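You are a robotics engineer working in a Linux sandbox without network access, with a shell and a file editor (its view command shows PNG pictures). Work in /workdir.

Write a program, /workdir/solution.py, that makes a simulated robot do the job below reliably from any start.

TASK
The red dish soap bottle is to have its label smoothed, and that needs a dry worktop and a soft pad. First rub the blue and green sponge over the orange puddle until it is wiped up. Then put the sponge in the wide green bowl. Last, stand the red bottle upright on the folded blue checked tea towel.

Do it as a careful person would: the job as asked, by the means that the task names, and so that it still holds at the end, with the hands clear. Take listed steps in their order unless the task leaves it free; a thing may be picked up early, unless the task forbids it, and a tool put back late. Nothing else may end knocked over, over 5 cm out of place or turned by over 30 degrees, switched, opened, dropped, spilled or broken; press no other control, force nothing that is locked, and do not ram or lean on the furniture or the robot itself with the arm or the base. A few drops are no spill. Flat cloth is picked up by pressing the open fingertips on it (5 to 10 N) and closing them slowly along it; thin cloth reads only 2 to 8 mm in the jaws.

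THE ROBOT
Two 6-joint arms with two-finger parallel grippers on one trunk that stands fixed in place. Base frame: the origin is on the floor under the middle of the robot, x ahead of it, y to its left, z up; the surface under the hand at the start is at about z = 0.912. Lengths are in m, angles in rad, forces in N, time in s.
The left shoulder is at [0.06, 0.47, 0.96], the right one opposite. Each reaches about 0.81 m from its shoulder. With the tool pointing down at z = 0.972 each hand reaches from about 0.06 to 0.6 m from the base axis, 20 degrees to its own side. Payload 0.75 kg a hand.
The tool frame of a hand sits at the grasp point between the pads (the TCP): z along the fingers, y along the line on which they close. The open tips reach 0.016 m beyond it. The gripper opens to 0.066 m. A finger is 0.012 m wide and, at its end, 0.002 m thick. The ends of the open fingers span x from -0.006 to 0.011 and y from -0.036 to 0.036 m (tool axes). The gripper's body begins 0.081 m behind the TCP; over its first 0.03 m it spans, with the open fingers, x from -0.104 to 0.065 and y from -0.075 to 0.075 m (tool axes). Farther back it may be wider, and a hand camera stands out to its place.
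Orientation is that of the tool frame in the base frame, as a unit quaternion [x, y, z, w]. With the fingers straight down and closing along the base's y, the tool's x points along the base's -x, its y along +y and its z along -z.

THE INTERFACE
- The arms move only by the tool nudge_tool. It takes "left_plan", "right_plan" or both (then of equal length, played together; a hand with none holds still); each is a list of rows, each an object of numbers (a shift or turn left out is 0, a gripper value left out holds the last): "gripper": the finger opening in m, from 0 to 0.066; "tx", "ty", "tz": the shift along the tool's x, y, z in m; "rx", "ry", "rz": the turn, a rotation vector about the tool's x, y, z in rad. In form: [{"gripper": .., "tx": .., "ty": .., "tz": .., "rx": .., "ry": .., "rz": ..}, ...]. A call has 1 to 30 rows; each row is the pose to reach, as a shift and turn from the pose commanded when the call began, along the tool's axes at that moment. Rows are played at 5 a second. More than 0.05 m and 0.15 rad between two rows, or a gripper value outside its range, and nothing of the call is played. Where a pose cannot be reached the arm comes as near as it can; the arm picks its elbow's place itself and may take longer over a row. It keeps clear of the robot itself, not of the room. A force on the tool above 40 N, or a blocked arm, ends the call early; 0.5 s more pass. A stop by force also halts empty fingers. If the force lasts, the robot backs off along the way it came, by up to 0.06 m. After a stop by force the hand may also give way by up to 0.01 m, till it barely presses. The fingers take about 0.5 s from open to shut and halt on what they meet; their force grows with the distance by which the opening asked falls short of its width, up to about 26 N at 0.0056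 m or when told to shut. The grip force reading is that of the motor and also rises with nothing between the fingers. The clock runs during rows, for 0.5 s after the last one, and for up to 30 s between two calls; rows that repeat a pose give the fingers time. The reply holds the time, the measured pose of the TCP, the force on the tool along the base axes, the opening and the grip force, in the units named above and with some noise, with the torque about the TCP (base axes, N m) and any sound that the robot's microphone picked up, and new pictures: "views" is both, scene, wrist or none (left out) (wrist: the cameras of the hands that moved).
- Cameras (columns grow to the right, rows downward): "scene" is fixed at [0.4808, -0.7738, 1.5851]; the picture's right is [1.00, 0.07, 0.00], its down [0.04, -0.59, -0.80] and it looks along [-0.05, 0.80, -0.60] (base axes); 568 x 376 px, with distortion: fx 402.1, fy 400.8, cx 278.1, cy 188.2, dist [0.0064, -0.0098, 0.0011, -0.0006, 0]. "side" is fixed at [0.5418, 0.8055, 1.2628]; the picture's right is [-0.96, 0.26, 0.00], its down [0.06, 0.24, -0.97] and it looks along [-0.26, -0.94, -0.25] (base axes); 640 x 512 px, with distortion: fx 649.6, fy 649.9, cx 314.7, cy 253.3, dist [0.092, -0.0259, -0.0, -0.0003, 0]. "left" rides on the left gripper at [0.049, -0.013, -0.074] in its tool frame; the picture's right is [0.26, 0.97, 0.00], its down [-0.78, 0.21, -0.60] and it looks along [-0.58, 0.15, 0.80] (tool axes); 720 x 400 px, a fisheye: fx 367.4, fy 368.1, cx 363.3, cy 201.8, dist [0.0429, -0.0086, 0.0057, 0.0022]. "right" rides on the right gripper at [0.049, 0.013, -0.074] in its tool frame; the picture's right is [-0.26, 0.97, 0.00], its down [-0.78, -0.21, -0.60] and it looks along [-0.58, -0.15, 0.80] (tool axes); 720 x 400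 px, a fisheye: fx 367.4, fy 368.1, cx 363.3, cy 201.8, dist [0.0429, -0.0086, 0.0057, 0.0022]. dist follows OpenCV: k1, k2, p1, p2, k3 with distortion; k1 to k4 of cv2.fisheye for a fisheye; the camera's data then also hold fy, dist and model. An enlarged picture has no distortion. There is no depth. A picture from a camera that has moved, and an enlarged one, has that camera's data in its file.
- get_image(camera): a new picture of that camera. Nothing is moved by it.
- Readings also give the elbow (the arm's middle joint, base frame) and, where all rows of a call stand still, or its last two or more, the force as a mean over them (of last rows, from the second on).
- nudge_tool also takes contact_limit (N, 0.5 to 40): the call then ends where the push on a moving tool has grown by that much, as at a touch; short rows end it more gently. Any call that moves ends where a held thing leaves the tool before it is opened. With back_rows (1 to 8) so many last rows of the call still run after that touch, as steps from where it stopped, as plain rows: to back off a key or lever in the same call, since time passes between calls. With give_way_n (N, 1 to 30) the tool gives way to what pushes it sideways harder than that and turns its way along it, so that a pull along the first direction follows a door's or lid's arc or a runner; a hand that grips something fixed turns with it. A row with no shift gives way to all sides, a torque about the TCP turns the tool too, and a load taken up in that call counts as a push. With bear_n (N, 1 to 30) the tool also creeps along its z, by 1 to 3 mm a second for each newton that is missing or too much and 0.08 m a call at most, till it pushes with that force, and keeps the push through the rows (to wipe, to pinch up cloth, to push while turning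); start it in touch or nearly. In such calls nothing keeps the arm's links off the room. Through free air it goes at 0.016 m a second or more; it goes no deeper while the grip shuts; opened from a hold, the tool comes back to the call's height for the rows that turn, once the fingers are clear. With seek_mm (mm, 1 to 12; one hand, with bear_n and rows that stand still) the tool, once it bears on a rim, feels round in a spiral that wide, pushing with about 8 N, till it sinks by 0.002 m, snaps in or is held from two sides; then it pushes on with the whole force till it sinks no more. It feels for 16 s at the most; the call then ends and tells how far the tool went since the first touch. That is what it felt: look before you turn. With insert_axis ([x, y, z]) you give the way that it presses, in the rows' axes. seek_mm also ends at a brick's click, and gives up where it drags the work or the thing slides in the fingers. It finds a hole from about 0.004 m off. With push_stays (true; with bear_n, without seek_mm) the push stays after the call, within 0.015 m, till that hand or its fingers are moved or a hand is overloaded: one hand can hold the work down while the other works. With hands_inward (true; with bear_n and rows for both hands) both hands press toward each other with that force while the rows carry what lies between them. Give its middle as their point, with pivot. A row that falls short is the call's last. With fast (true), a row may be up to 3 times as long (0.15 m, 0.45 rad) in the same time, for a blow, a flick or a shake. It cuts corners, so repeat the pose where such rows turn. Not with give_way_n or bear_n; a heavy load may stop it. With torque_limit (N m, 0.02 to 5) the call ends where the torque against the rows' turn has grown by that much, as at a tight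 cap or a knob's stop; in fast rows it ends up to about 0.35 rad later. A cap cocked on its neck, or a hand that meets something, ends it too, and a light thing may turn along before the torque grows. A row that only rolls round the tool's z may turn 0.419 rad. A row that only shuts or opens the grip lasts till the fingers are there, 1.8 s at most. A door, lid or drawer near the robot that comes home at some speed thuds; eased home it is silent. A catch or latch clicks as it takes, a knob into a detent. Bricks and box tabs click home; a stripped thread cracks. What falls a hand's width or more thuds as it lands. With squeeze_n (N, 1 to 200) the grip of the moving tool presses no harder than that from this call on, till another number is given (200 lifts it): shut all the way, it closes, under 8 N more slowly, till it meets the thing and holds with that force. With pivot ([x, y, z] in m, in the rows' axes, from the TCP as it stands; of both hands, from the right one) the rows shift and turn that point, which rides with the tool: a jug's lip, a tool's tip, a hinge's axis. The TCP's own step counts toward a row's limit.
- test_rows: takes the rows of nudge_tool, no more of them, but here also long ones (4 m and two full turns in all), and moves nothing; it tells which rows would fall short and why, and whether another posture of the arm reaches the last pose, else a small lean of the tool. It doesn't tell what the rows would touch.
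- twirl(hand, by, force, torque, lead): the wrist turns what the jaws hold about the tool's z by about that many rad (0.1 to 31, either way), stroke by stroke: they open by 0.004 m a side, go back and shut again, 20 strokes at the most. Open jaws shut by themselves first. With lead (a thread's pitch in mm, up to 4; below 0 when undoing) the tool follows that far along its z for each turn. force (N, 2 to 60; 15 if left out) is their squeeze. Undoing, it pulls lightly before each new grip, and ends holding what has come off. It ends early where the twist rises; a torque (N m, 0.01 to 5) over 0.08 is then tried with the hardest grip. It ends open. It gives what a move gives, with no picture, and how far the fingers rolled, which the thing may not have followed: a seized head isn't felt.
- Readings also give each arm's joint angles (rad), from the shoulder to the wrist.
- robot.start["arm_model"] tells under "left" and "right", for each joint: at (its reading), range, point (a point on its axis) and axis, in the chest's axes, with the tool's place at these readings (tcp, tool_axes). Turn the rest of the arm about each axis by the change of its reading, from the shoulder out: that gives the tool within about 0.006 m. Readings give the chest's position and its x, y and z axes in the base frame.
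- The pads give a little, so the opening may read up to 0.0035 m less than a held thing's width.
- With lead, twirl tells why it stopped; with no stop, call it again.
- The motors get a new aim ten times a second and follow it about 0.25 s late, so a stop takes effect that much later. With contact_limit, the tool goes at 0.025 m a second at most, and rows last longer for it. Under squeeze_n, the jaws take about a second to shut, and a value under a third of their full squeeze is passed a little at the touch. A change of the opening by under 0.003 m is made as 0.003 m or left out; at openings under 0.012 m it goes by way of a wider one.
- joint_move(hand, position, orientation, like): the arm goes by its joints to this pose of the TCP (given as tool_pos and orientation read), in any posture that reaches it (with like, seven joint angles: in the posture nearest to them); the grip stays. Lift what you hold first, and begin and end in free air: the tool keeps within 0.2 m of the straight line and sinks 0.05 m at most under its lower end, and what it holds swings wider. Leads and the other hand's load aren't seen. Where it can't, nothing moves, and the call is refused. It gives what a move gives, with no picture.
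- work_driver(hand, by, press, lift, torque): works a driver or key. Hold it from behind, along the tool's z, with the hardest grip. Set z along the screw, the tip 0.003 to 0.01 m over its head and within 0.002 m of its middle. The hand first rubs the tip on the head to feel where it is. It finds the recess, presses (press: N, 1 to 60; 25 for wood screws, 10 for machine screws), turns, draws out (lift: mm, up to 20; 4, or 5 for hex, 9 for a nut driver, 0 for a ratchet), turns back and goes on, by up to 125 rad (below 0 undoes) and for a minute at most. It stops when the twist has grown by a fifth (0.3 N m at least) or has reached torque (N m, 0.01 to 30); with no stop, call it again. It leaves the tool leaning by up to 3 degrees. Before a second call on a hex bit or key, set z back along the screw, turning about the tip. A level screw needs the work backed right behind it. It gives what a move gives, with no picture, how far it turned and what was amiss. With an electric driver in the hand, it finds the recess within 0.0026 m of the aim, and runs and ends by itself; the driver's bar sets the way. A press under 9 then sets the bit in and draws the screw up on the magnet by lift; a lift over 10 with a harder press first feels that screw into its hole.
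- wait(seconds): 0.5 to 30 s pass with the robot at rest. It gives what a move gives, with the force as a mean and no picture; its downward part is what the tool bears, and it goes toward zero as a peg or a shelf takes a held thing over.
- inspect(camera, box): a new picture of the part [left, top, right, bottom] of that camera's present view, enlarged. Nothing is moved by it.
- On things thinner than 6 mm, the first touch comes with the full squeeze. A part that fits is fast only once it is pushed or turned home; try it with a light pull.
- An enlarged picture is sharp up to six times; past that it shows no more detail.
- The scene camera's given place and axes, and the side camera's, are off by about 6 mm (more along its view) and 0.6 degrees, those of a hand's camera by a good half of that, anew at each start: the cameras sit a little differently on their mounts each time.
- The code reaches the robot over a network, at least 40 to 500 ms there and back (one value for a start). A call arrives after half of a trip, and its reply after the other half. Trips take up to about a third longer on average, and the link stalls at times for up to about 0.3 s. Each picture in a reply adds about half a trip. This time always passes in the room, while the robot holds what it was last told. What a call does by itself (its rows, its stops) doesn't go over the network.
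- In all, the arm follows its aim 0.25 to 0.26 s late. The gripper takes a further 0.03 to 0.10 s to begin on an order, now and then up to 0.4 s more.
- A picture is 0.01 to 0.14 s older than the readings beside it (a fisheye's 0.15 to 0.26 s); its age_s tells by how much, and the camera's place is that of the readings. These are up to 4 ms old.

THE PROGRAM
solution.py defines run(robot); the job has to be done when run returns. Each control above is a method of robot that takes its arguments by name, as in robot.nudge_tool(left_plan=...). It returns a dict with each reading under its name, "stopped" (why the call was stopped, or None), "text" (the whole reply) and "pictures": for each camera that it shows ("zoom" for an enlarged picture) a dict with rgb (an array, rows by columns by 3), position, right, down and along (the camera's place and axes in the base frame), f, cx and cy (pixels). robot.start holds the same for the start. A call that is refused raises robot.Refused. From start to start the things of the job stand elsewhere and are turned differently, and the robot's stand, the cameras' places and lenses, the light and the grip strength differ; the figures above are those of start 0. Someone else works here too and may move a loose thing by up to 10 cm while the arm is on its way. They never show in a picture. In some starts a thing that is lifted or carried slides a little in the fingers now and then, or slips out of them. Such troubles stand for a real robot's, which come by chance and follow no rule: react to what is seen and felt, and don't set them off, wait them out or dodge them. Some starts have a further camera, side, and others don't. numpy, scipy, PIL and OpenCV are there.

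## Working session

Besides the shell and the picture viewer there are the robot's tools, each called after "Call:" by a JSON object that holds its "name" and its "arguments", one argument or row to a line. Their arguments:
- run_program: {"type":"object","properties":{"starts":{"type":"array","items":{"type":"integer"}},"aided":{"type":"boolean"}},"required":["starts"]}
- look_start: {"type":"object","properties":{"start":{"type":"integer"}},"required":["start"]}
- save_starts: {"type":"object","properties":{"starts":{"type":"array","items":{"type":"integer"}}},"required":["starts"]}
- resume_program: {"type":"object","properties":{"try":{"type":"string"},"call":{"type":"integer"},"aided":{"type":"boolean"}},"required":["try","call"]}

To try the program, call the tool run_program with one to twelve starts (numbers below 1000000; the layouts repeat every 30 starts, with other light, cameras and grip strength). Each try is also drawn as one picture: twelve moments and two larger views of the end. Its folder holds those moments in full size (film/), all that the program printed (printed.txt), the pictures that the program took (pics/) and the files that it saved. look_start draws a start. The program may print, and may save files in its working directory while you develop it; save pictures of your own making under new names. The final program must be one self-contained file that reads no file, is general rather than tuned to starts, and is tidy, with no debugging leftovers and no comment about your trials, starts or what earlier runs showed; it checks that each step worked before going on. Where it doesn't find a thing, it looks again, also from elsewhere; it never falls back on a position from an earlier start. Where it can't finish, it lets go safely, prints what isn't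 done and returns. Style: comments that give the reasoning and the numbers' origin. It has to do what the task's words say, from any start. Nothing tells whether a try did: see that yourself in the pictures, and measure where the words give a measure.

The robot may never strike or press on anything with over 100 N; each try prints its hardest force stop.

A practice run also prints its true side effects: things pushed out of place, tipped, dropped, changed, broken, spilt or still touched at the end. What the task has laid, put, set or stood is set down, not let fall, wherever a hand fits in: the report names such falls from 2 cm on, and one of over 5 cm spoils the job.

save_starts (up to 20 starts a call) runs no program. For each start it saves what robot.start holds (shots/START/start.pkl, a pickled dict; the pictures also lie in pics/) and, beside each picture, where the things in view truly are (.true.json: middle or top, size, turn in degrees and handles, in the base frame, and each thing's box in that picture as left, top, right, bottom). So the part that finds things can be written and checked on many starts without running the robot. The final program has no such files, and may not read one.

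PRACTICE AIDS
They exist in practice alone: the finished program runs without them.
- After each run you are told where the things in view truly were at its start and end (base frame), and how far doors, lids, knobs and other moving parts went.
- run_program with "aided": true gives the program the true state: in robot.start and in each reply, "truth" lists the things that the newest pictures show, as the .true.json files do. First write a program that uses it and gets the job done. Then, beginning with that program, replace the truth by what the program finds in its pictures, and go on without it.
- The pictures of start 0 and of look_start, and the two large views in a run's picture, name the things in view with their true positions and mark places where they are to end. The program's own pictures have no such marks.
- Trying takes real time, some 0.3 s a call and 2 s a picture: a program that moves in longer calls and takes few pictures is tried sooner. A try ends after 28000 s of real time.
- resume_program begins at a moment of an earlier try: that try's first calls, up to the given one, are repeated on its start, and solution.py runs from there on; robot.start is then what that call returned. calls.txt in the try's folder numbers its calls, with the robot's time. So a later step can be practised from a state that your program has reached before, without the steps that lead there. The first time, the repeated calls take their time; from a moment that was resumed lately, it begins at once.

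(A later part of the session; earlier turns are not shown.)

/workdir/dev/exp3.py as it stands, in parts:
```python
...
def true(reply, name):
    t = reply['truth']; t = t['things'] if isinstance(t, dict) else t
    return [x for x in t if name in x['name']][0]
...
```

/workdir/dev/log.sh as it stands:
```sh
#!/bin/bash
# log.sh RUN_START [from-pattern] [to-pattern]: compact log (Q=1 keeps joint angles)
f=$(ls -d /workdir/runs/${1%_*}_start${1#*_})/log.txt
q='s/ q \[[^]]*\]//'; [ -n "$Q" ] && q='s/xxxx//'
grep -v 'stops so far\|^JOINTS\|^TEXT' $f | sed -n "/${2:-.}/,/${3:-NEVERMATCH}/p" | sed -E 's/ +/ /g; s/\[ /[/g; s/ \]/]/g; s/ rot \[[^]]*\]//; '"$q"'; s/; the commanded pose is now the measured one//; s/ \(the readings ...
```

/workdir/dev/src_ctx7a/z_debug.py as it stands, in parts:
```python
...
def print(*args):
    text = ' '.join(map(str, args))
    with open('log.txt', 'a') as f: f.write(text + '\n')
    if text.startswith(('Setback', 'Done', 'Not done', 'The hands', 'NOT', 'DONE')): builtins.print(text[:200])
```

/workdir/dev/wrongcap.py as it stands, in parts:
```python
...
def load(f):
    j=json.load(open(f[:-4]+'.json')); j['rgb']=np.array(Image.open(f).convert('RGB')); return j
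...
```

Call:
{"name": "run_program", "arguments": {
  "starts": [600,607,610,606,613,618,619,627],
  "aided": true
}}

```text
start 600: the program ran to its end; ended at 182 s after 109 calls; force stops 0; side effects: none; picture: runs/036_start600/film.png
truly, at the start (base frame, m): block sponge middle [0.28, -0.316, 0.928]; pasta bowl middle [0.55, -0.2, 0.934], turned -90.0 degrees; dish soap squeeze bottle middle [0.483, 0.019, 1.024], turned -1.0 degrees; tea towel middle [0.418, 0.25, 0.915], its own corners [[0.293, 0.092, 0.913], [0.298, 0.093, 0.915], [0.297, 0.1, 0.916], [0.297, 0.105, 0.918]], 26% lying open
truly, at the end (base frame, m): block sponge middle [0.552, -0.199, 0.937]; pasta bowl middle [0.55, -0.2, 0.934], turned -90.0 degrees; dish soap squeeze bottle middle [0.427, 0.248, 1.027], turned 14.0 degrees; tea towel middle [0.418, 0.25, 0.915], its own corners [[0.293, 0.092, 0.913], [0.298, 0.093, 0.915], [0.297, 0.1, 0.916], [0.297, 0.105, 0.918]], 26% lying open; tumbler middle [0.39, -0.54, 0.958], turned -90.0 degrees
truly, parts that move: top left unit drawer slides from 0 (shut) to 600 (open) mm: 0 at the start, 0 to 0 on the way, 0 at the end; dishwasher program dial turns from 0 (shut) to 240 (open) degrees: 0 at the start, 0 to 0 on the way, 0 at the end; second left unit drawer slides from 0 (shut) to 600 (open) mm: 0 at the start, 0 to 0 on the way, 0 at the end; dial turns from 0 (shut) to 355 (open) degrees: 0 at the start, 0 to 0 on the way, 0 at the end
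INJECT sponge [-0.7  4.3]
INJECT bowl [ 7.1 -2.3]
INJECT bottle [ 0.7 -8.8]
INJECT towel [-3.5 -2.4]
Setback: the bottle isn't where it was.
Done: the puddle is wiped up, the sponge is in the bowl, and the bottle stands on the towel.

start 607: the program ran to its end; ended at 184 s after 129 calls; force stops 0; side effects: none; picture: runs/036_start607/film.png
truly, at the start (base frame, m): block sponge middle [0.364, -0.32, 0.928]; pasta bowl middle [0.65, -0.25, 0.934], turned -90.0 degrees; dish soap squeeze bottle middle [0.588, -0.03, 1.024], turned 148.0 degrees; tea towel middle [0.518, 0.2, 0.915], its own corners [[0.393, 0.042, 0.913], [0.398, 0.043, 0.915], [0.397, 0.05, 0.916], [0.397, 0.055, 0.918]], 26% lying open; dishwasher program dial middle [0.335, -0.445, 0.795], turned to 0.0 degrees (shut 0.0, open 240.0)
truly, at the end (base frame, m): block sponge middle [0.651, -0.248, 0.937]; pasta bowl middle [0.65, -0.25, 0.934], turned -90.0 degrees; dish soap squeeze bottle middle [0.521, 0.194, 1.027], turned 169.0 degrees; tea towel middle [0.518, 0.2, 0.915], its own corners [[0.393, 0.042, 0.913], [0.398, 0.043, 0.915], [0.397, 0.05, 0.916], [0.397, 0.055, 0.918]], 26% lying open; dishwasher program dial middle [0.335, -0.445, 0.795], turned to 0.0 degrees (shut 0.0, open 240.0); tumbler middle [0.49, -0.59, 0.958], turned -90.0 degrees
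truly, parts that move: dishwasher program dial turns from 0 (shut) to 240 (open) degrees: 0 at the start, 0 to 0 on the way, 0 at the end; top left unit drawer slides from 0 (shut) to 600 (open) mm: 0 at the start, 0 to 0 on the way, 0 at the end; dishwasher power button slides from 0 (shut) to 2 (open) mm: -0 at the start, -0 to -0 on the way, -0 at the end; dishwasher start button slides from 0 (shut) to 2 (open) mm: -0 at the start, -0 to -0 on the way, -0 at the end; second left unit drawer slides from 0 (shut) to 600 (open) mm: 0 at the start, 0 to 0 on the way, 0 at the end; dial turns from 0 (shut) to 355 (open) degrees: 0 at the start, 0 to 0 on the way, 0 at the end
INJECT sponge [-4.7 -2.2]
INJECT bowl [9.2 1.3]
INJECT bottle [-5.  -7.7]
INJECT towel [-2.3  6.2]
Setback: the bottle isn't where it was.
Done: the puddle is wiped up, the sponge is in the bowl, and the bottle stands on the towel.

start 610: the program ran to its end; ended at 249 s after 135 calls; force stops 0; side effects: none; picture: runs/036_start610/film.png
truly, at the start (base frame, m): block sponge middle [0.377, -0.235, 0.928]; pasta bowl middle [0.65, -0.2, 0.934], turned -90.0 degrees; dish soap squeeze bottle middle [0.601, 0.043, 1.024], turned -174.0 degrees; tea towel middle [0.518, 0.25, 0.915], its own corners [[0.393, 0.092, 0.913], [0.398, 0.093, 0.915], [0.397, 0.1, 0.916], [0.397, 0.105, 0.918]], 26% lying open; dishwasher program dial middle [0.335, -0.395, 0.795], turned to 0.0 degrees (shut 0.0, open 240.0); tumbler middle [0.49, -0.54, 0.958], turned -90.0 degrees
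truly, at the end (base frame, m): block sponge middle [0.662, -0.206, 0.941]; pasta bowl middle [0.65, -0.2, 0.934], turned -90.0 degrees; dish soap squeeze bottle middle [0.524, 0.246, 1.027], turned -148.0 degrees; tea towel middle [0.518, 0.25, 0.915], its own corners [[0.393, 0.092, 0.913], [0.398, 0.093, 0.915], [0.397, 0.1, 0.916], [0.397, 0.105, 0.918]], 26% lying open; dishwasher program dial middle [0.335, -0.395, 0.795], turned to 0.0 degrees (shut 0.0, open 240.0); tumbler middle [0.49, -0.54, 0.958], turned -90.0 degrees
truly, parts that move: dishwasher program dial turns from 0 (shut) to 240 (open) degrees: 0 at the start, 0 to 0 on the way, 0 at the end; top left unit drawer slides from 0 (shut) to 600 (open) mm: 0 at the start, 0 to 0 on the way, 0 at the end; second left unit drawer slides from 0 (shut) to 600 (open) mm: 0 at the start, 0 to 0 on the way, 0 at the end; dial turns from 0 (shut) to 355 (open) degrees: 0 at the start, 0 to 0 on the way, 0 at the end
INJECT sponge [-6.3  2.9]
Setback: the sponge isn't where it was.
INJECT bowl [5. 4.]
INJECT bottle [ 0.2 -7.6]
INJECT towel [-1.5 -9.3]
Setback: the bottle isn't where it was.
Done: the puddle is wiped up, the sponge is in the bowl, and the bottle stands on the towel.

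start 606: the program ran to its end; ended at 248 s after 206 calls; force stops 0; side effects: spare soap tipped; picture: runs/036_start606/film.png
truly, at the start (base frame, m): block sponge middle [0.488, -0.197, 0.928]; pasta bowl middle [0.65, -0.2, 0.934], turned -90.0 degrees; dish soap squeeze bottle middle [0.638, 0.029, 1.024], turned 169.0 degrees; tea towel middle [0.518, 0.25, 0.915], its own corners [[0.393, 0.092, 0.913], [0.398, 0.093, 0.915], [0.397, 0.1, 0.916], [0.397, 0.105, 0.918]], 26% lying open; dishwasher program dial middle [0.335, -0.395, 0.795], turned to 0.0 degrees (shut 0.0, open 240.0)
truly, at the end (base frame, m): block sponge middle [0.659, -0.201, 0.939]; pasta bowl middle [0.654, -0.205, 0.934], turned -97.0 degrees; dish soap squeeze bottle middle [0.515, 0.014, 0.937], turned 133.0 degrees; tea towel middle [0.52, 0.252, 0.915], its own corners [[0.398, 0.091, 0.913], [0.403, 0.093, 0.915], [0.402, 0.099, 0.916], [0.403, 0.104, 0.918]], 26% lying open; dishwasher program dial middle [0.335, -0.395, 0.795], turned to 0.0 degrees (shut 0.0, open 240.0); tumbler middle [0.49, -0.54, 0.958], turned -90.0 degrees
truly, parts that move: dishwasher program dial turns from 0 (shut) to 240 (open) degrees: 0 at the start, 0 to 0 on the way, 0 at the end; top left unit drawer slides from 0 (shut) to 600 (open) mm: 0 at the start, 0 to 0 on the way, 0 at the end; second left unit drawer slides from 0 (shut) to 600 (open) mm: 0 at the start, 0 to 0 on the way, 0 at the end; dial turns from 0 (shut) to 355 (open) degrees: 0 at the start, 0 to 0 on the way, 0 at the end
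INJECT sponge [-5.6 -1.2]
INJECT bowl [ 8.7 -4.7]
INJECT bottle [-4.   1.3]
INJECT towel [-0.1 -5.6]
Setback: the bottle can't be brought to the towel.
Setback: the bottle isn't where it was.
Setback: the bottle isn't where it was.
Setback: the bottle isn't where it was.
Setback: the bottle isn't where it was.
Setback: the bottle isn't where it was.
Setback: the bottle isn't where it was.
Setback: the bottle isn't where it was.
Setback: the bottle isn't where it was.
Setback: the bottle isn't where it was.
Setback: the bottle isn't where it was.
Setback: the bottle isn't where it was.
Not done (12 attempts failed): standing the bottle on the towel.

start 613: the program ran to its end; ended at 242 s after 139 calls; force stops 0; side effects: none; picture: runs/036_start613/film.png
truly, at the start (base frame, m): block sponge middle [0.32, -0.2, 0.928]; pasta bowl middle [0.6, -0.2, 0.934], turned -90.0 degrees; dish soap squeeze bottle middle [0.59, -0.007, 1.024], turned -167.0 degrees; tea towel middle [0.468, 0.25, 0.915], its own corners [[0.343, 0.092, 0.913], [0.348, 0.093, 0.915], [0.347, 0.1, 0.916], [0.347, 0.105, 0.918]], 26% lying open; tumbler middle [0.44, -0.54, 0.958], turned -90.0 degrees
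truly, at the end (base frame, m): block sponge middle [0.6, -0.203, 0.937]; pasta bowl middle [0.6, -0.2, 0.934], turned -90.0 degrees; dish soap squeeze bottle middle [0.476, 0.243, 1.027], turned -142.0 degrees; tea towel middle [0.468, 0.25, 0.915], its own corners [[0.343, 0.092, 0.913], [0.348, 0.093, 0.915], [0.347, 0.1, 0.916], [0.347, 0.105, 0.918]], 26% lying open; dishwasher program dial middle [0.285, -0.395, 0.795], turned to 0.0 degrees (shut 0.0, open 240.0); tumbler middle [0.44, -0.54, 0.958], turned -90.0 degrees
truly, parts that move: top left unit drawer slides from 0 (shut) to 600 (open) mm: 0 at the start, 0 to 0 on the way, 0 at the end; dishwasher power button slides from 0 (shut) to 2 (open) mm: -0 at the start, -0 to -0 on the way, -0 at the end; dishwasher program dial turns from 0 (shut) to 240 (open) degrees: 0 at the start, 0 to 0 on the way, 0 at the end; second left unit drawer slides from 0 (shut) to 600 (open) mm: 0 at the start, 0 to 0 on the way, 0 at the end; dial turns from 0 (shut) to 355 (open) degrees: 0 at the start, 0 to 0 on the way, 0 at the end
INJECT sponge [ 8. -2.]
Setback: the sponge isn't where it was.
INJECT bowl [ 9.5 -1.9]
INJECT bottle [ 5.9 -5.4]
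INJECT towel [-2.5 -5.9]
Setback: the bottle isn't where it was.
Done: the puddle is wiped up, the sponge is in the bowl, and the bottle stands on the towel.

start 618: the program ran to its end; ended at 229 s after 155 calls; force stops 0; side effects: none; picture: runs/036_start618/film.png
truly, at the start (base frame, m): block sponge middle [0.423, -0.119, 0.928]; pasta bowl middle [0.65, -0.15, 0.934], turned -90.0 degrees; dish soap squeeze bottle middle [0.589, 0.045, 1.024], turned 41.0 degrees; tea towel middle [0.518, 0.3, 0.915], its own corners [[0.393, 0.142, 0.913], [0.398, 0.143, 0.915], [0.397, 0.15, 0.916], [0.397, 0.155, 0.918]], 26% lying open; dishwasher power button middle [0.344, -0.285, 0.789], slid to -0.0 (shut 0.0, open 0.002); dishwasher program dial middle [0.335, -0.345, 0.795], turned to 0.0 degrees (shut 0.0, open 240.0)
truly, at the end (base frame, m): block sponge middle [0.648, -0.15, 0.936]; pasta bowl middle [0.65, -0.15, 0.934], turned -90.0 degrees; dish soap squeeze bottle middle [0.519, 0.307, 1.027], turned 61.0 degrees; tea towel middle [0.518, 0.3, 0.915], its own corners [[0.393, 0.142, 0.913], [0.398, 0.143, 0.915], [0.397, 0.15, 0.916], [0.397, 0.155, 0.918]], 26% lying open; dishwasher power button middle [0.344, -0.285, 0.789], slid to -0.0 (shut 0.0, open 0.002); dishwasher program dial middle [0.335, -0.345, 0.795], turned to 0.0 degrees (shut 0.0, open 240.0); tumbler middle [0.49, -0.49, 0.958], turned -90.0 degrees
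truly, parts that move: dishwasher power button slides from 0 (shut) to 2 (open) mm: -0 at the start, -0 to -0 on the way, -0 at the end; dishwasher program dial turns from 0 (shut) to 240 (open) degrees: 0 at the start, 0 to 0 on the way, 0 at the end; top left unit drawer slides from 0 (shut) to 600 (open) mm: 0 at the start, 0 to 0 on the way, 0 at the end; second left unit drawer slides from 0 (shut) to 600 (open) mm: 0 at the start, 0 to 0 on the way, 0 at the end; dial turns from 0 (shut) to 355 (open) degrees: 0 at the start, 0 to 0 on the way, 0 at the end
INJECT sponge [ 1.6 -5. ]
INJECT bowl [ 7.9 -3.1]
INJECT bottle [-2.1 -3.8]
INJECT towel [-0.9 -7.8]
Setback: the bottle has slid in the fingers.
Done: the puddle is wiped up, the sponge is in the bowl, and the bottle stands on the towel.

start 619: the program ran to its end; ended at 164 s after 107 calls; force stops 0; side effects: none; picture: runs/036_start619/film.png
truly, at the start (base frame, m): block sponge middle [0.348, -0.195, 0.928]; pasta bowl middle [0.55, -0.15, 0.934], turned -90.0 degrees; dish soap squeeze bottle middle [0.491, 0.084, 1.024], turned -81.0 degrees; tea towel middle [0.418, 0.3, 0.915], its own corners [[0.293, 0.142, 0.913], [0.298, 0.143, 0.915], [0.297, 0.15, 0.916], [0.297, 0.155, 0.918]], 26% lying open; tumbler middle [0.39, -0.49, 0.958], turned -90.0 degrees
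truly, at the end (base frame, m): block sponge middle [0.552, -0.15, 0.937]; pasta bowl middle [0.55, -0.15, 0.934], turned -90.0 degrees; dish soap squeeze bottle middle [0.427, 0.299, 1.027], turned -65.0 degrees; tea towel middle [0.418, 0.3, 0.915], its own corners [[0.293, 0.142, 0.913], [0.298, 0.143, 0.915], [0.297, 0.15, 0.916], [0.297, 0.155, 0.918]], 26% lying open; tumbler middle [0.39, -0.49, 0.958], turned -90.0 degrees; dishwasher program dial middle [0.235, -0.345, 0.795], turned to 0.0 degrees (shut 0.0, open 240.0)
truly, parts that move: top left unit drawer slides from 0 (shut) to 600 (open) mm: 0 at the start, 0 to 0 on the way, 0 at the end; second left unit drawer slides from 0 (shut) to 600 (open) mm: 0 at the start, 0 to 0 on the way, 0 at the end; dial turns from 0 (shut) to 355 (open) degrees: 0 at the start, 0 to 0 on the way, 0 at the end; dishwasher program dial turns from 0 (shut) to 240 (open) degrees: 0 at the start, 0 to 0 on the way, 0 at the end
INJECT sponge [ 6.5 -3.9]
INJECT bowl [8.4 3.1]
INJECT bottle [ 1.2 -7.4]
INJECT towel [8.5 1.6]
Setback: the bottle isn't where it was.
Done: the puddle is wiped up, the sponge is in the bowl, and the bottle stands on the towel.

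start 627: the program ran to its end; ended at 183 s after 107 calls; force stops 0; side effects: none; picture: runs/036_start627/film.png
truly, at the start (base frame, m): block sponge middle [0.355, -0.308, 0.928]; pasta bowl middle [0.6, -0.2, 0.934], turned -90.0 degrees; dish soap squeeze bottle middle [0.519, 0.007, 1.024], turned -171.0 degrees; tea towel middle [0.468, 0.25, 0.915], its own corners [[0.343, 0.092, 0.913], [0.348, 0.093, 0.915], [0.347, 0.1, 0.916], [0.347, 0.105, 0.918]], 26% lying open; tumbler middle [0.44, -0.54, 0.958], turned -90.0 degrees
truly, at the end (base frame, m): block sponge middle [0.599, -0.188, 0.94]; pasta bowl middle [0.6, -0.2, 0.934], turned -90.0 degrees; dish soap squeeze bottle middle [0.479, 0.256, 1.027], turned -152.0 degrees; tea towel middle [0.468, 0.25, 0.915], its own corners [[0.343, 0.092, 0.913], [0.348, 0.093, 0.915], [0.347, 0.1, 0.916], [0.347, 0.105, 0.918]], 26% lying open; dishwasher program dial middle [0.285, -0.395, 0.795], turned to 0.0 degrees (shut 0.0, open 240.0); tumbler middle [0.44, -0.54, 0.958], turned -90.0 degrees
truly, parts that move: top left unit drawer slides from 0 (shut) to 600 (open) mm: 0 at the start, 0 to 0 on the way, 0 at the end; second left unit drawer slides from 0 (shut) to 600 (open) mm: 0 at the start, 0 to 0 on the way, 0 at the end; dial turns from 0 (shut) to 355 (open) degrees: 0 at the start, 0 to 0 on the way, 0 at the end; dishwasher program dial turns from 0 (shut) to 240 (open) degrees: 0 at the start, 0 to 0 on the way, 0 at the end
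INJECT sponge [  0.5 -10. ]
INJECT bowl [7.7 3.3]
INJECT bottle [-4.2 -2.2]
INJECT towel [-6.2  0.8]
Done: the puddle is wiped up, the sponge is in the bowl, and the bottle stands on the towel.
```

```bash
cd /workdir && W=150 dev/log.sh 036_606 "standing the" | grep -v '^red' | head -95
```

```text
===== standing the bottle on the towel
bottle by scene [0.6463 0.0391 0.912] yaw -6.8 fit 0.76
INJECT bottle [-0.0402 0.0132 0.]
towel by scene [0.526 0.268 0.912] yaw 84.0 fit 0.76
INJECT towel [-0.0008 -0.0561 0.]
bowl by scene [0.6619 -0.2003 0.912] fit 1.00
plan right [0.6061 0.0524] -> [0.542 0.108] 2.63 r 0.756 -> 0.753
 [110.2 r] p [0.5011 -0.0503 1.114] err [1.2 -1.1 -0.5] F [-6.3, -4.6, -0.5] w 0.0655 g 0.0 
cap [0.6321 0.0326 0.9201] yaw -11.2 lean [1.9 1.3] fit 0.88
 [112.7 r] p [0.5408 -0.0551 1.1176] err [0.2 1.8 -4.9] F [1.9, 2.5, 7.0] w 0.0655 g 0.1 {'swing': 1}
 [114.3 r] p [0.5719 -0.0289 1.1099] err [1. 1.9 -12.6] F [-15.1, -11.9, -1.2] w 0.0655 g 0.1 
cap [0.6334 0.0368 0.9217] yaw -7.4 lean [2.9 0.5] fit 0.75
 back 0.09 miss [-14.2 1.3 -2.1]
 [116.4 r] p [0.6073 0.0027 1.1236] err [0.2 0.4 -0.3] F [-17.5, -16.1, -2.8] w 0.0655 g 0.0 
cap [0.6363 0.0397 0.9202] yaw -13.7 lean [3.6 -0.5] fit 0.75
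 back 0.04 miss [1.3 0.6 -0.5]
 [118.3 r] p [0.637 0.0293 1.1215] err [0.2 0.2 -0.8] F [-21.2, -18.2, -3.0] w 0.0655 g 0.1 
cap [0.6408 0.0409 0.9192] yaw -10.2 lean [3.9 -1.9] fit 0.59
 back 0.0 miss [0.3 0.2 -0.5]
 [121.6 r] p [0.6369 0.0297 1.1217] err [-0.1 0.4 0.2] F [-12.8, -11.1, 1.1] w 0.0265 g 32.7 
gripped [0.6476 0.0342 0.912] yaw -7.6 fit 0.35
cap error [0.0075 -0.0493]
plan right [0.6061 0.0524] -> [0.542 0.108] 2.63 r 0.756 -> 0.753
 [123.3 r] p [0.6369 0.0297 1.1219] err [0. 0. 0.2] F [-16.1, -12.0, -11.4] w 0.0265 g 32.8 
 [125.1 r] p [0.6378 0.0291 1.1463] err [0.9 -0.6 -3.4] F [-31.7, -19.1, -10.9] w 0.0265 g 33.2 
 [126.5 r] p [0.6225 0.046 1.1497] err [-0.1 0.2 0.] F [4.2, 1.9, -4.2] w 0.0265 g 32.9 
 [127.9 r] p [0.6079 0.0618 1.1501] err [-0. 0.4 0.4] F [8.3, 3.3, -5.5] w 0.0265 g 32.9 
 [129.3 r] p [0.5927 0.0781 1.1474] err [-0.3 1.3 -2.3] F [22.1, 5.1, -4.0] w 0.0265 g 33.0 
 [130.8 r] p [0.5785 0.0918 1.147] err [0.8 -0.2 -2.7] F [-4.0, 2.1, -6.7] w 0.0265 g 33.0 
towel by scene None
towel by side [0.526 0.268 0.912] yaw 88.0 fit 0.78
Setback: the bottle can't be brought to the towel.
 [133.6 r] p [0.5784 0.093 1.1355] err [-0.5 0.7 0.8] F [16.3, 3.9, -5.5] w 0.0265 g 33.1 
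 [136.2 r] p [0.5776 0.092 1.1253] err [-0.8 -1. -10.2] F [24.7, 19.7, 5.7] w 0.0265 g 33.2 {'bear_n': 5}
 [138.1 r] p [0.5777 0.0918 1.125] err [0.1 -0.2 -0.3] F [13.1, 10.2, 1.5] w 0.0655 g 0.0 
 [140.9 r] p [0.5108 0.0186 1.1222] err [0.9 0.3 -12.8] F [14.2, 15.5, -0.5] w 0.0655 g 0.1 
 [143.2 r] p [0.51 0.0203 1.1417] err [-0.8 1.7 -10.5] F [-19.5, -19.8, -13.2] w 0.0655 g 0.0 {'swing': 1}
 travel right route 1 gap 0.018 wanted 0.016
 [147.1 r] p [0.2646 -0.2474 1.1574] err [1.4 1.9 -4.6] F [8.5, 8.9, 8.3] w 0.0655 g 0.0 
bottle by scene [0.526 -0.0896 0.912] yaw 4.1 fit 0.42
bottle by side None
bottle by left None
bottle by right None
towel by scene [0.534 0.272 0.912] yaw 88.0 fit 0.74
bowl by scene [0.6622 -0.2004 0.912] fit 0.98
plan right [0.526 -0.0896] -> [0.526 0.036] 2.67 r 0.601 -> 0.688
 [152.0 r] p [0.4112 -0.1841 1.1134] err [-0.9 -1.5 -1.1] F [0.6, 1.7, 5.9] w 0.0655 g 0.1 
cap [0.5339 -0.0989 0.9019] yaw 1.6 lean [-0.7 -0.2] fit 0.02
Setback: the bottle isn't where it was.
 [156.2 r] p [0.264 -0.248 1.1633] err [0.8 1.3 1.3] F [-5.9, -8.6, -10.9] w 0.0655 g 0.0 
bottle by scene [0.5269 -0.0893 0.912] yaw 2.7 fit 0.43
bottle by side None
bottle by left None
bottle by right None
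towel by scene [0.534 0.272 0.912] yaw 88.0 fit 0.75
bowl by scene [0.6623 -0.2003 0.912] fit 0.98
plan right [0.5269 -0.0893] -> [0.526 0.036] 2.67 r 0.602 -> 0.688
 [161.1 r] p [0.4107 -0.1835 1.1106] err [-2.3 -1.3 -3.9] F [-1.1, 1.1, 8.0] w 0.0655 g 0.1 
cap [0.5133 -0.1064 0.8934] yaw 6.0 lean [-0.5 -0.3] fit 0.02
Setback: the bottle isn't where it was.
 [165.4 r] p [0.2638 -0.2486 1.1632] err [0.6 0.7 1.2] F [-4.5, -4.5, -7.2] w 0.0655 g 0.1 
bottle by scene [0.5274 -0.0895 0.912] yaw -2.8 fit 0.41
bottle by side None
bottle by left None
bottle by right None
towel by scene [0.534 0.272 0.912] yaw 88.0 fit 0.75
bowl by scene [0.6623 -0.2003 0.912] fit 1.00
plan right [0.5274 -0.0895] -> [0.526 0.036] 2.68 r 0.603 -> 0.688
 [170.2 r] p [0.4115 -0.1846 1.1098] err [-1.9 -2.3 -4.7] F [-0.5, 1.5, 6.6] w 0.0655 g 0.1 
cap [0.517 -0.0867 0.9017] yaw -9.7 lean [-0.1 -0.] fit 0.00
Setback: the bottle isn't where it was.
 [174.6 r] p [0.2637 -0.2474 1.1641] err [0.5 1.9 2.1] F [-7.1, -7.4, -11.3] w 0.0655 g 0.0 
bottle by scene [0.526 -0.089 0.912] yaw 4.7 fit 0.41
bottle by side None
bottle by left None
bottle by right None
towel by scene [0.534 0.272 0.912] yaw 88.0 fit 0.74
bowl by scene [0.6623 -0.2005 0.912] fit 0.98
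plan right [0.526 -0.089] -> [0.526 0.036] 2.66 r 0.602 -> 0.688
 [179.5 r] p [0.4119 -0.1835 1.1109] err [-0.3 -1.5 -3.6] F [0.3, 2.0, 8.7] w 0.0655 g 0.1 
cap [0.5198 -0.0888 0.9023] yaw -0.3 lean [-0.7 -0.5] fit 0.00
Setback: the bottle isn't where it was.
 [183.8 r] p [0.2648 -0.2492 1.1636] err [1.6 0.1 1.6] F [-6.1, -6.9, -11.9] w 0.0655 g 0.0 
bottle by scene [0.5257 -0.0884 0.912] yaw 0.2 fit 0.41
bottle by side None
bottle by left None
bottle by right None
towel by scene [0.53 0.272 0.912] yaw 88.0 fit 0.74
bowl by scene [0.6623 -0.2004 0.912] fit 0.98
plan right [0.5257 -0.0884] -> [0.526 0.036] 2.65 r 0.602 -> 0.688
 [188.8 r] p [0.4084 -0.1838 1.1106] err [-3.6 -2.2 -3.9] F [-0.8, 0.9, 6.7] w 0.0655 g 0.1 
cap [0.5178 -0.0982 0.893] yaw 3.8 lean [0.8 -0.] fit 0.01
Setback: the bottle isn't where it was.
 [193.1 r] p [0.2658 -0.2466 1.1629] err [2.6 2.7 0.9] F [-4.8, -7.8, -9.7] w 0.0655 g 0.0 
bottle by scene [0.5268 -0.0896 0.912] yaw 4.6 fit 0.42
```

View /workdir/runs/036_start606/film.png

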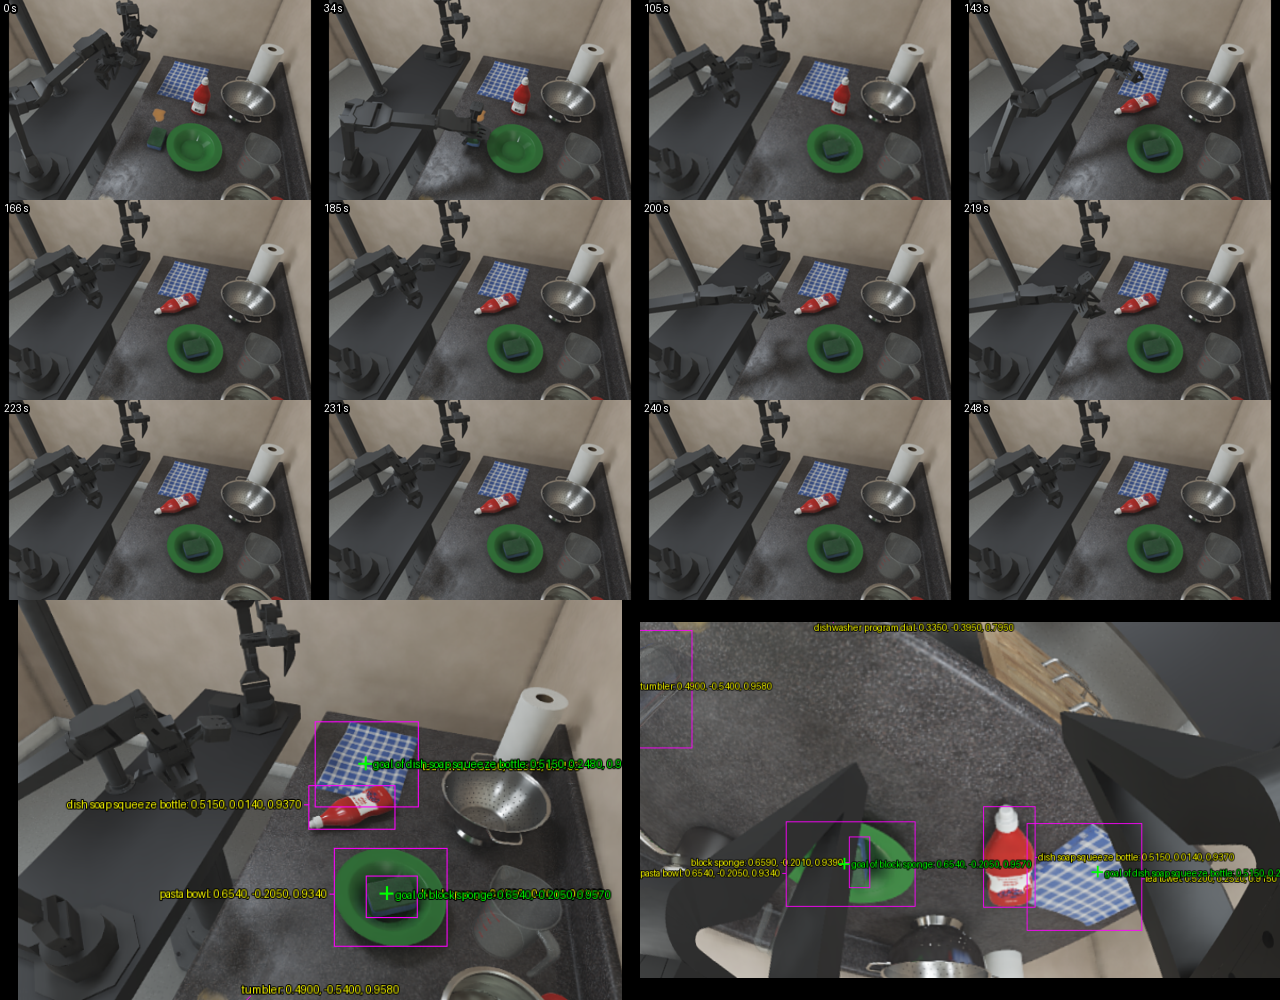

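```bash
cd /workdir && python3 - <<'E'
import re,glob,numpy as np,collections
E=collections.defaultdict(list)
for d in sum((glob.glob(f'runs/{p}_start*') for p in ('022','023','024','031','032','034','036')),[]):
    last=None
    for l in open(d+'/log.txt'):
        m=re.match(r'bottle by (scene|side) \[\s*(\S+)\s+(\S+).*fit (\S+)',l)
        if m: last=np.array([float(m[2]),float(m[3])])
        if l.startswith('gripped None'): E[-1].append(0)
        m=re.match(r'gripped \[\s*(\S+)\s+(\S+).*fit (\S+)',l)
        if m: E[int(float(m[3])*20)/20].append(np.linalg.norm(last-[float(m[1]),float(m[2])]))
for k in sorted(E): e=np.array(E[k])*1000; print(k,len(e),np.sort(e).round()[::-1][:8])
E
```

```text
-1 23 [0 0 0 0 0 0 0 0]
0.25 5 [43. 34. 33. 20.  4.]
0.3 8 [41. 30. 15. 12.  3.  3.  3.  2.]
0.35 8 [25. 25. 18.  5.  5.  5.  2.  1.]
0.4 10 [41. 23. 18. 16.  6.  1.  1.  1.]
0.45 9 [26. 21.  8.  7.  3.  3.  1.  0.]
0.5 10 [36. 26. 11.  7.  4.  3.  3.  3.]
0.55 7 [40. 20. 18. 17.  4.  1.  1.]
0.6 10 [27. 23. 20. 15.  8.  3.  2.  2.]
0.65 20 [36. 15. 15. 13.  9.  6.  6.  4.]
0.7 18 [5. 4. 3. 3. 3. 3. 3. 2.]
0.75 7 [3. 2. 2. 1. 1. 1. 0.]
0.8 9 [4. 2. 2. 2. 2. 1. 1. 1.]
0.85 5 [7. 5. 2. 1. 0.]
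```

```bash
cd /workdir && python3 - <<'E'
import re,glob,json,numpy as np,collections
D=[];G=[]
for d in sum((glob.glob(f'runs/{p}_start*') for p in ('022','023','024','031','032')),[]):
    n=int(d.split('start')[1]); T=None
    for f in glob.glob(f'shots/{n%30}/pics/*.true.json'):
        for t in json.load(open(f))['things']:
            if 'soap' in t['name']: T=np.array(t['centre'][:2])
    last=None; first=True; k=0
    for l in open(d+'/log.txt'):
        m=re.match(r'bottle by (scene|side) \[\s*(\S+)\s+(\S+).*fit (\S+)',l)
        if m: last=np.array([float(m[2]),float(m[3])]); cam=m[1]; first=True
        m=re.match(r'cap \[\s*(\S+)\s+(\S+)\s+(\S+?)\s*\] yaw (\S+) lean \[\s*(\S+)\s+(\S+?)\s*\] fit (\S+)',l)
        if m and first:
            first=False; v=[float(x) for x in m.groups()]
            cap=np.array(v[:2])+0.195*np.radians([v[5],-v[4]]); D.append(np.linalg.norm(cap-last))
        m=re.match(r'gripped \[\s*(\S+)\s+(\S+).*fit (\S+)',l)
        if l.startswith('gripped'): k+=1
        if m and k==1:
            g=np.array([float(m[1]),float(m[2])]); G.append((float(m[3]),np.linalg.norm(g-T),np.linalg.norm(last-T),d[-12:],cam))
print(np.sort(np.array(D)*1000).round())
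for g in sorted(G): print('%.2f gripped err %.0f earlier err %.0f'%(g[0],g[1]*1000,g[2]*1000),g[3],g[4]) if abs(g[1]-g[2])>0.007 else 0
E
```

```text
[ 1.  1.  1.  2.  2.  2.  2.  2.  3.  3.  3.  3.  4.  4.  4.  4.  4.  4.
  5.  5.  5.  5.  6.  6.  6.  6.  6.  6.  6.  6.  6.  6.  6.  7.  7.  7.
  8.  8.  8.  8.  8.  8.  9.  9.  9.  9.  9.  9. 10. 10. 10. 10. 10. 10.
 10. 10. 11. 11. 11. 11. 12. 12. 12. 12. 12. 12. 12. 12. 13. 13. 13. 13.
 13. 13. 14. 14. 14. 14. 14. 14. 14. 15. 15. 15. 15. 15. 15. 16. 16. 16.
 16. 16. 16. 16. 17. 17. 17. 17. 17. 17. 17. 18. 18. 19. 19. 20. 20. 20.
 23. 23. 25. 25. 27. 27. 27. 30.]
0.26 gripped err 34 earlier err 3 /023_start49 scene
0.26 gripped err 40 earlier err 3 /023_start57 scene
0.33 gripped err 13 earlier err 5 024_start200 scene
0.34 gripped err 23 earlier err 10 /022_start13 scene
0.38 gripped err 23 earlier err 11 023_start101 scene
0.44 gripped err 47 earlier err 6 024_start293 scene
0.45 gripped err 25 earlier err 6 031_start425 scene
0.46 gripped err 22 earlier err 15 031_start430 scene
0.51 gripped err 23 earlier err 4 032_start425 scene
0.55 gripped err 51 earlier err 12 032_start533 scene
0.56 gripped err 15 earlier err 4 s/024_start5 side
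0.57 gripped err 15 earlier err 3 s/022_start5 side
0.61 gripped err 24 earlier err 3 032_start511 scene
0.65 gripped err 17 earlier err 4 032_start500 scene
```

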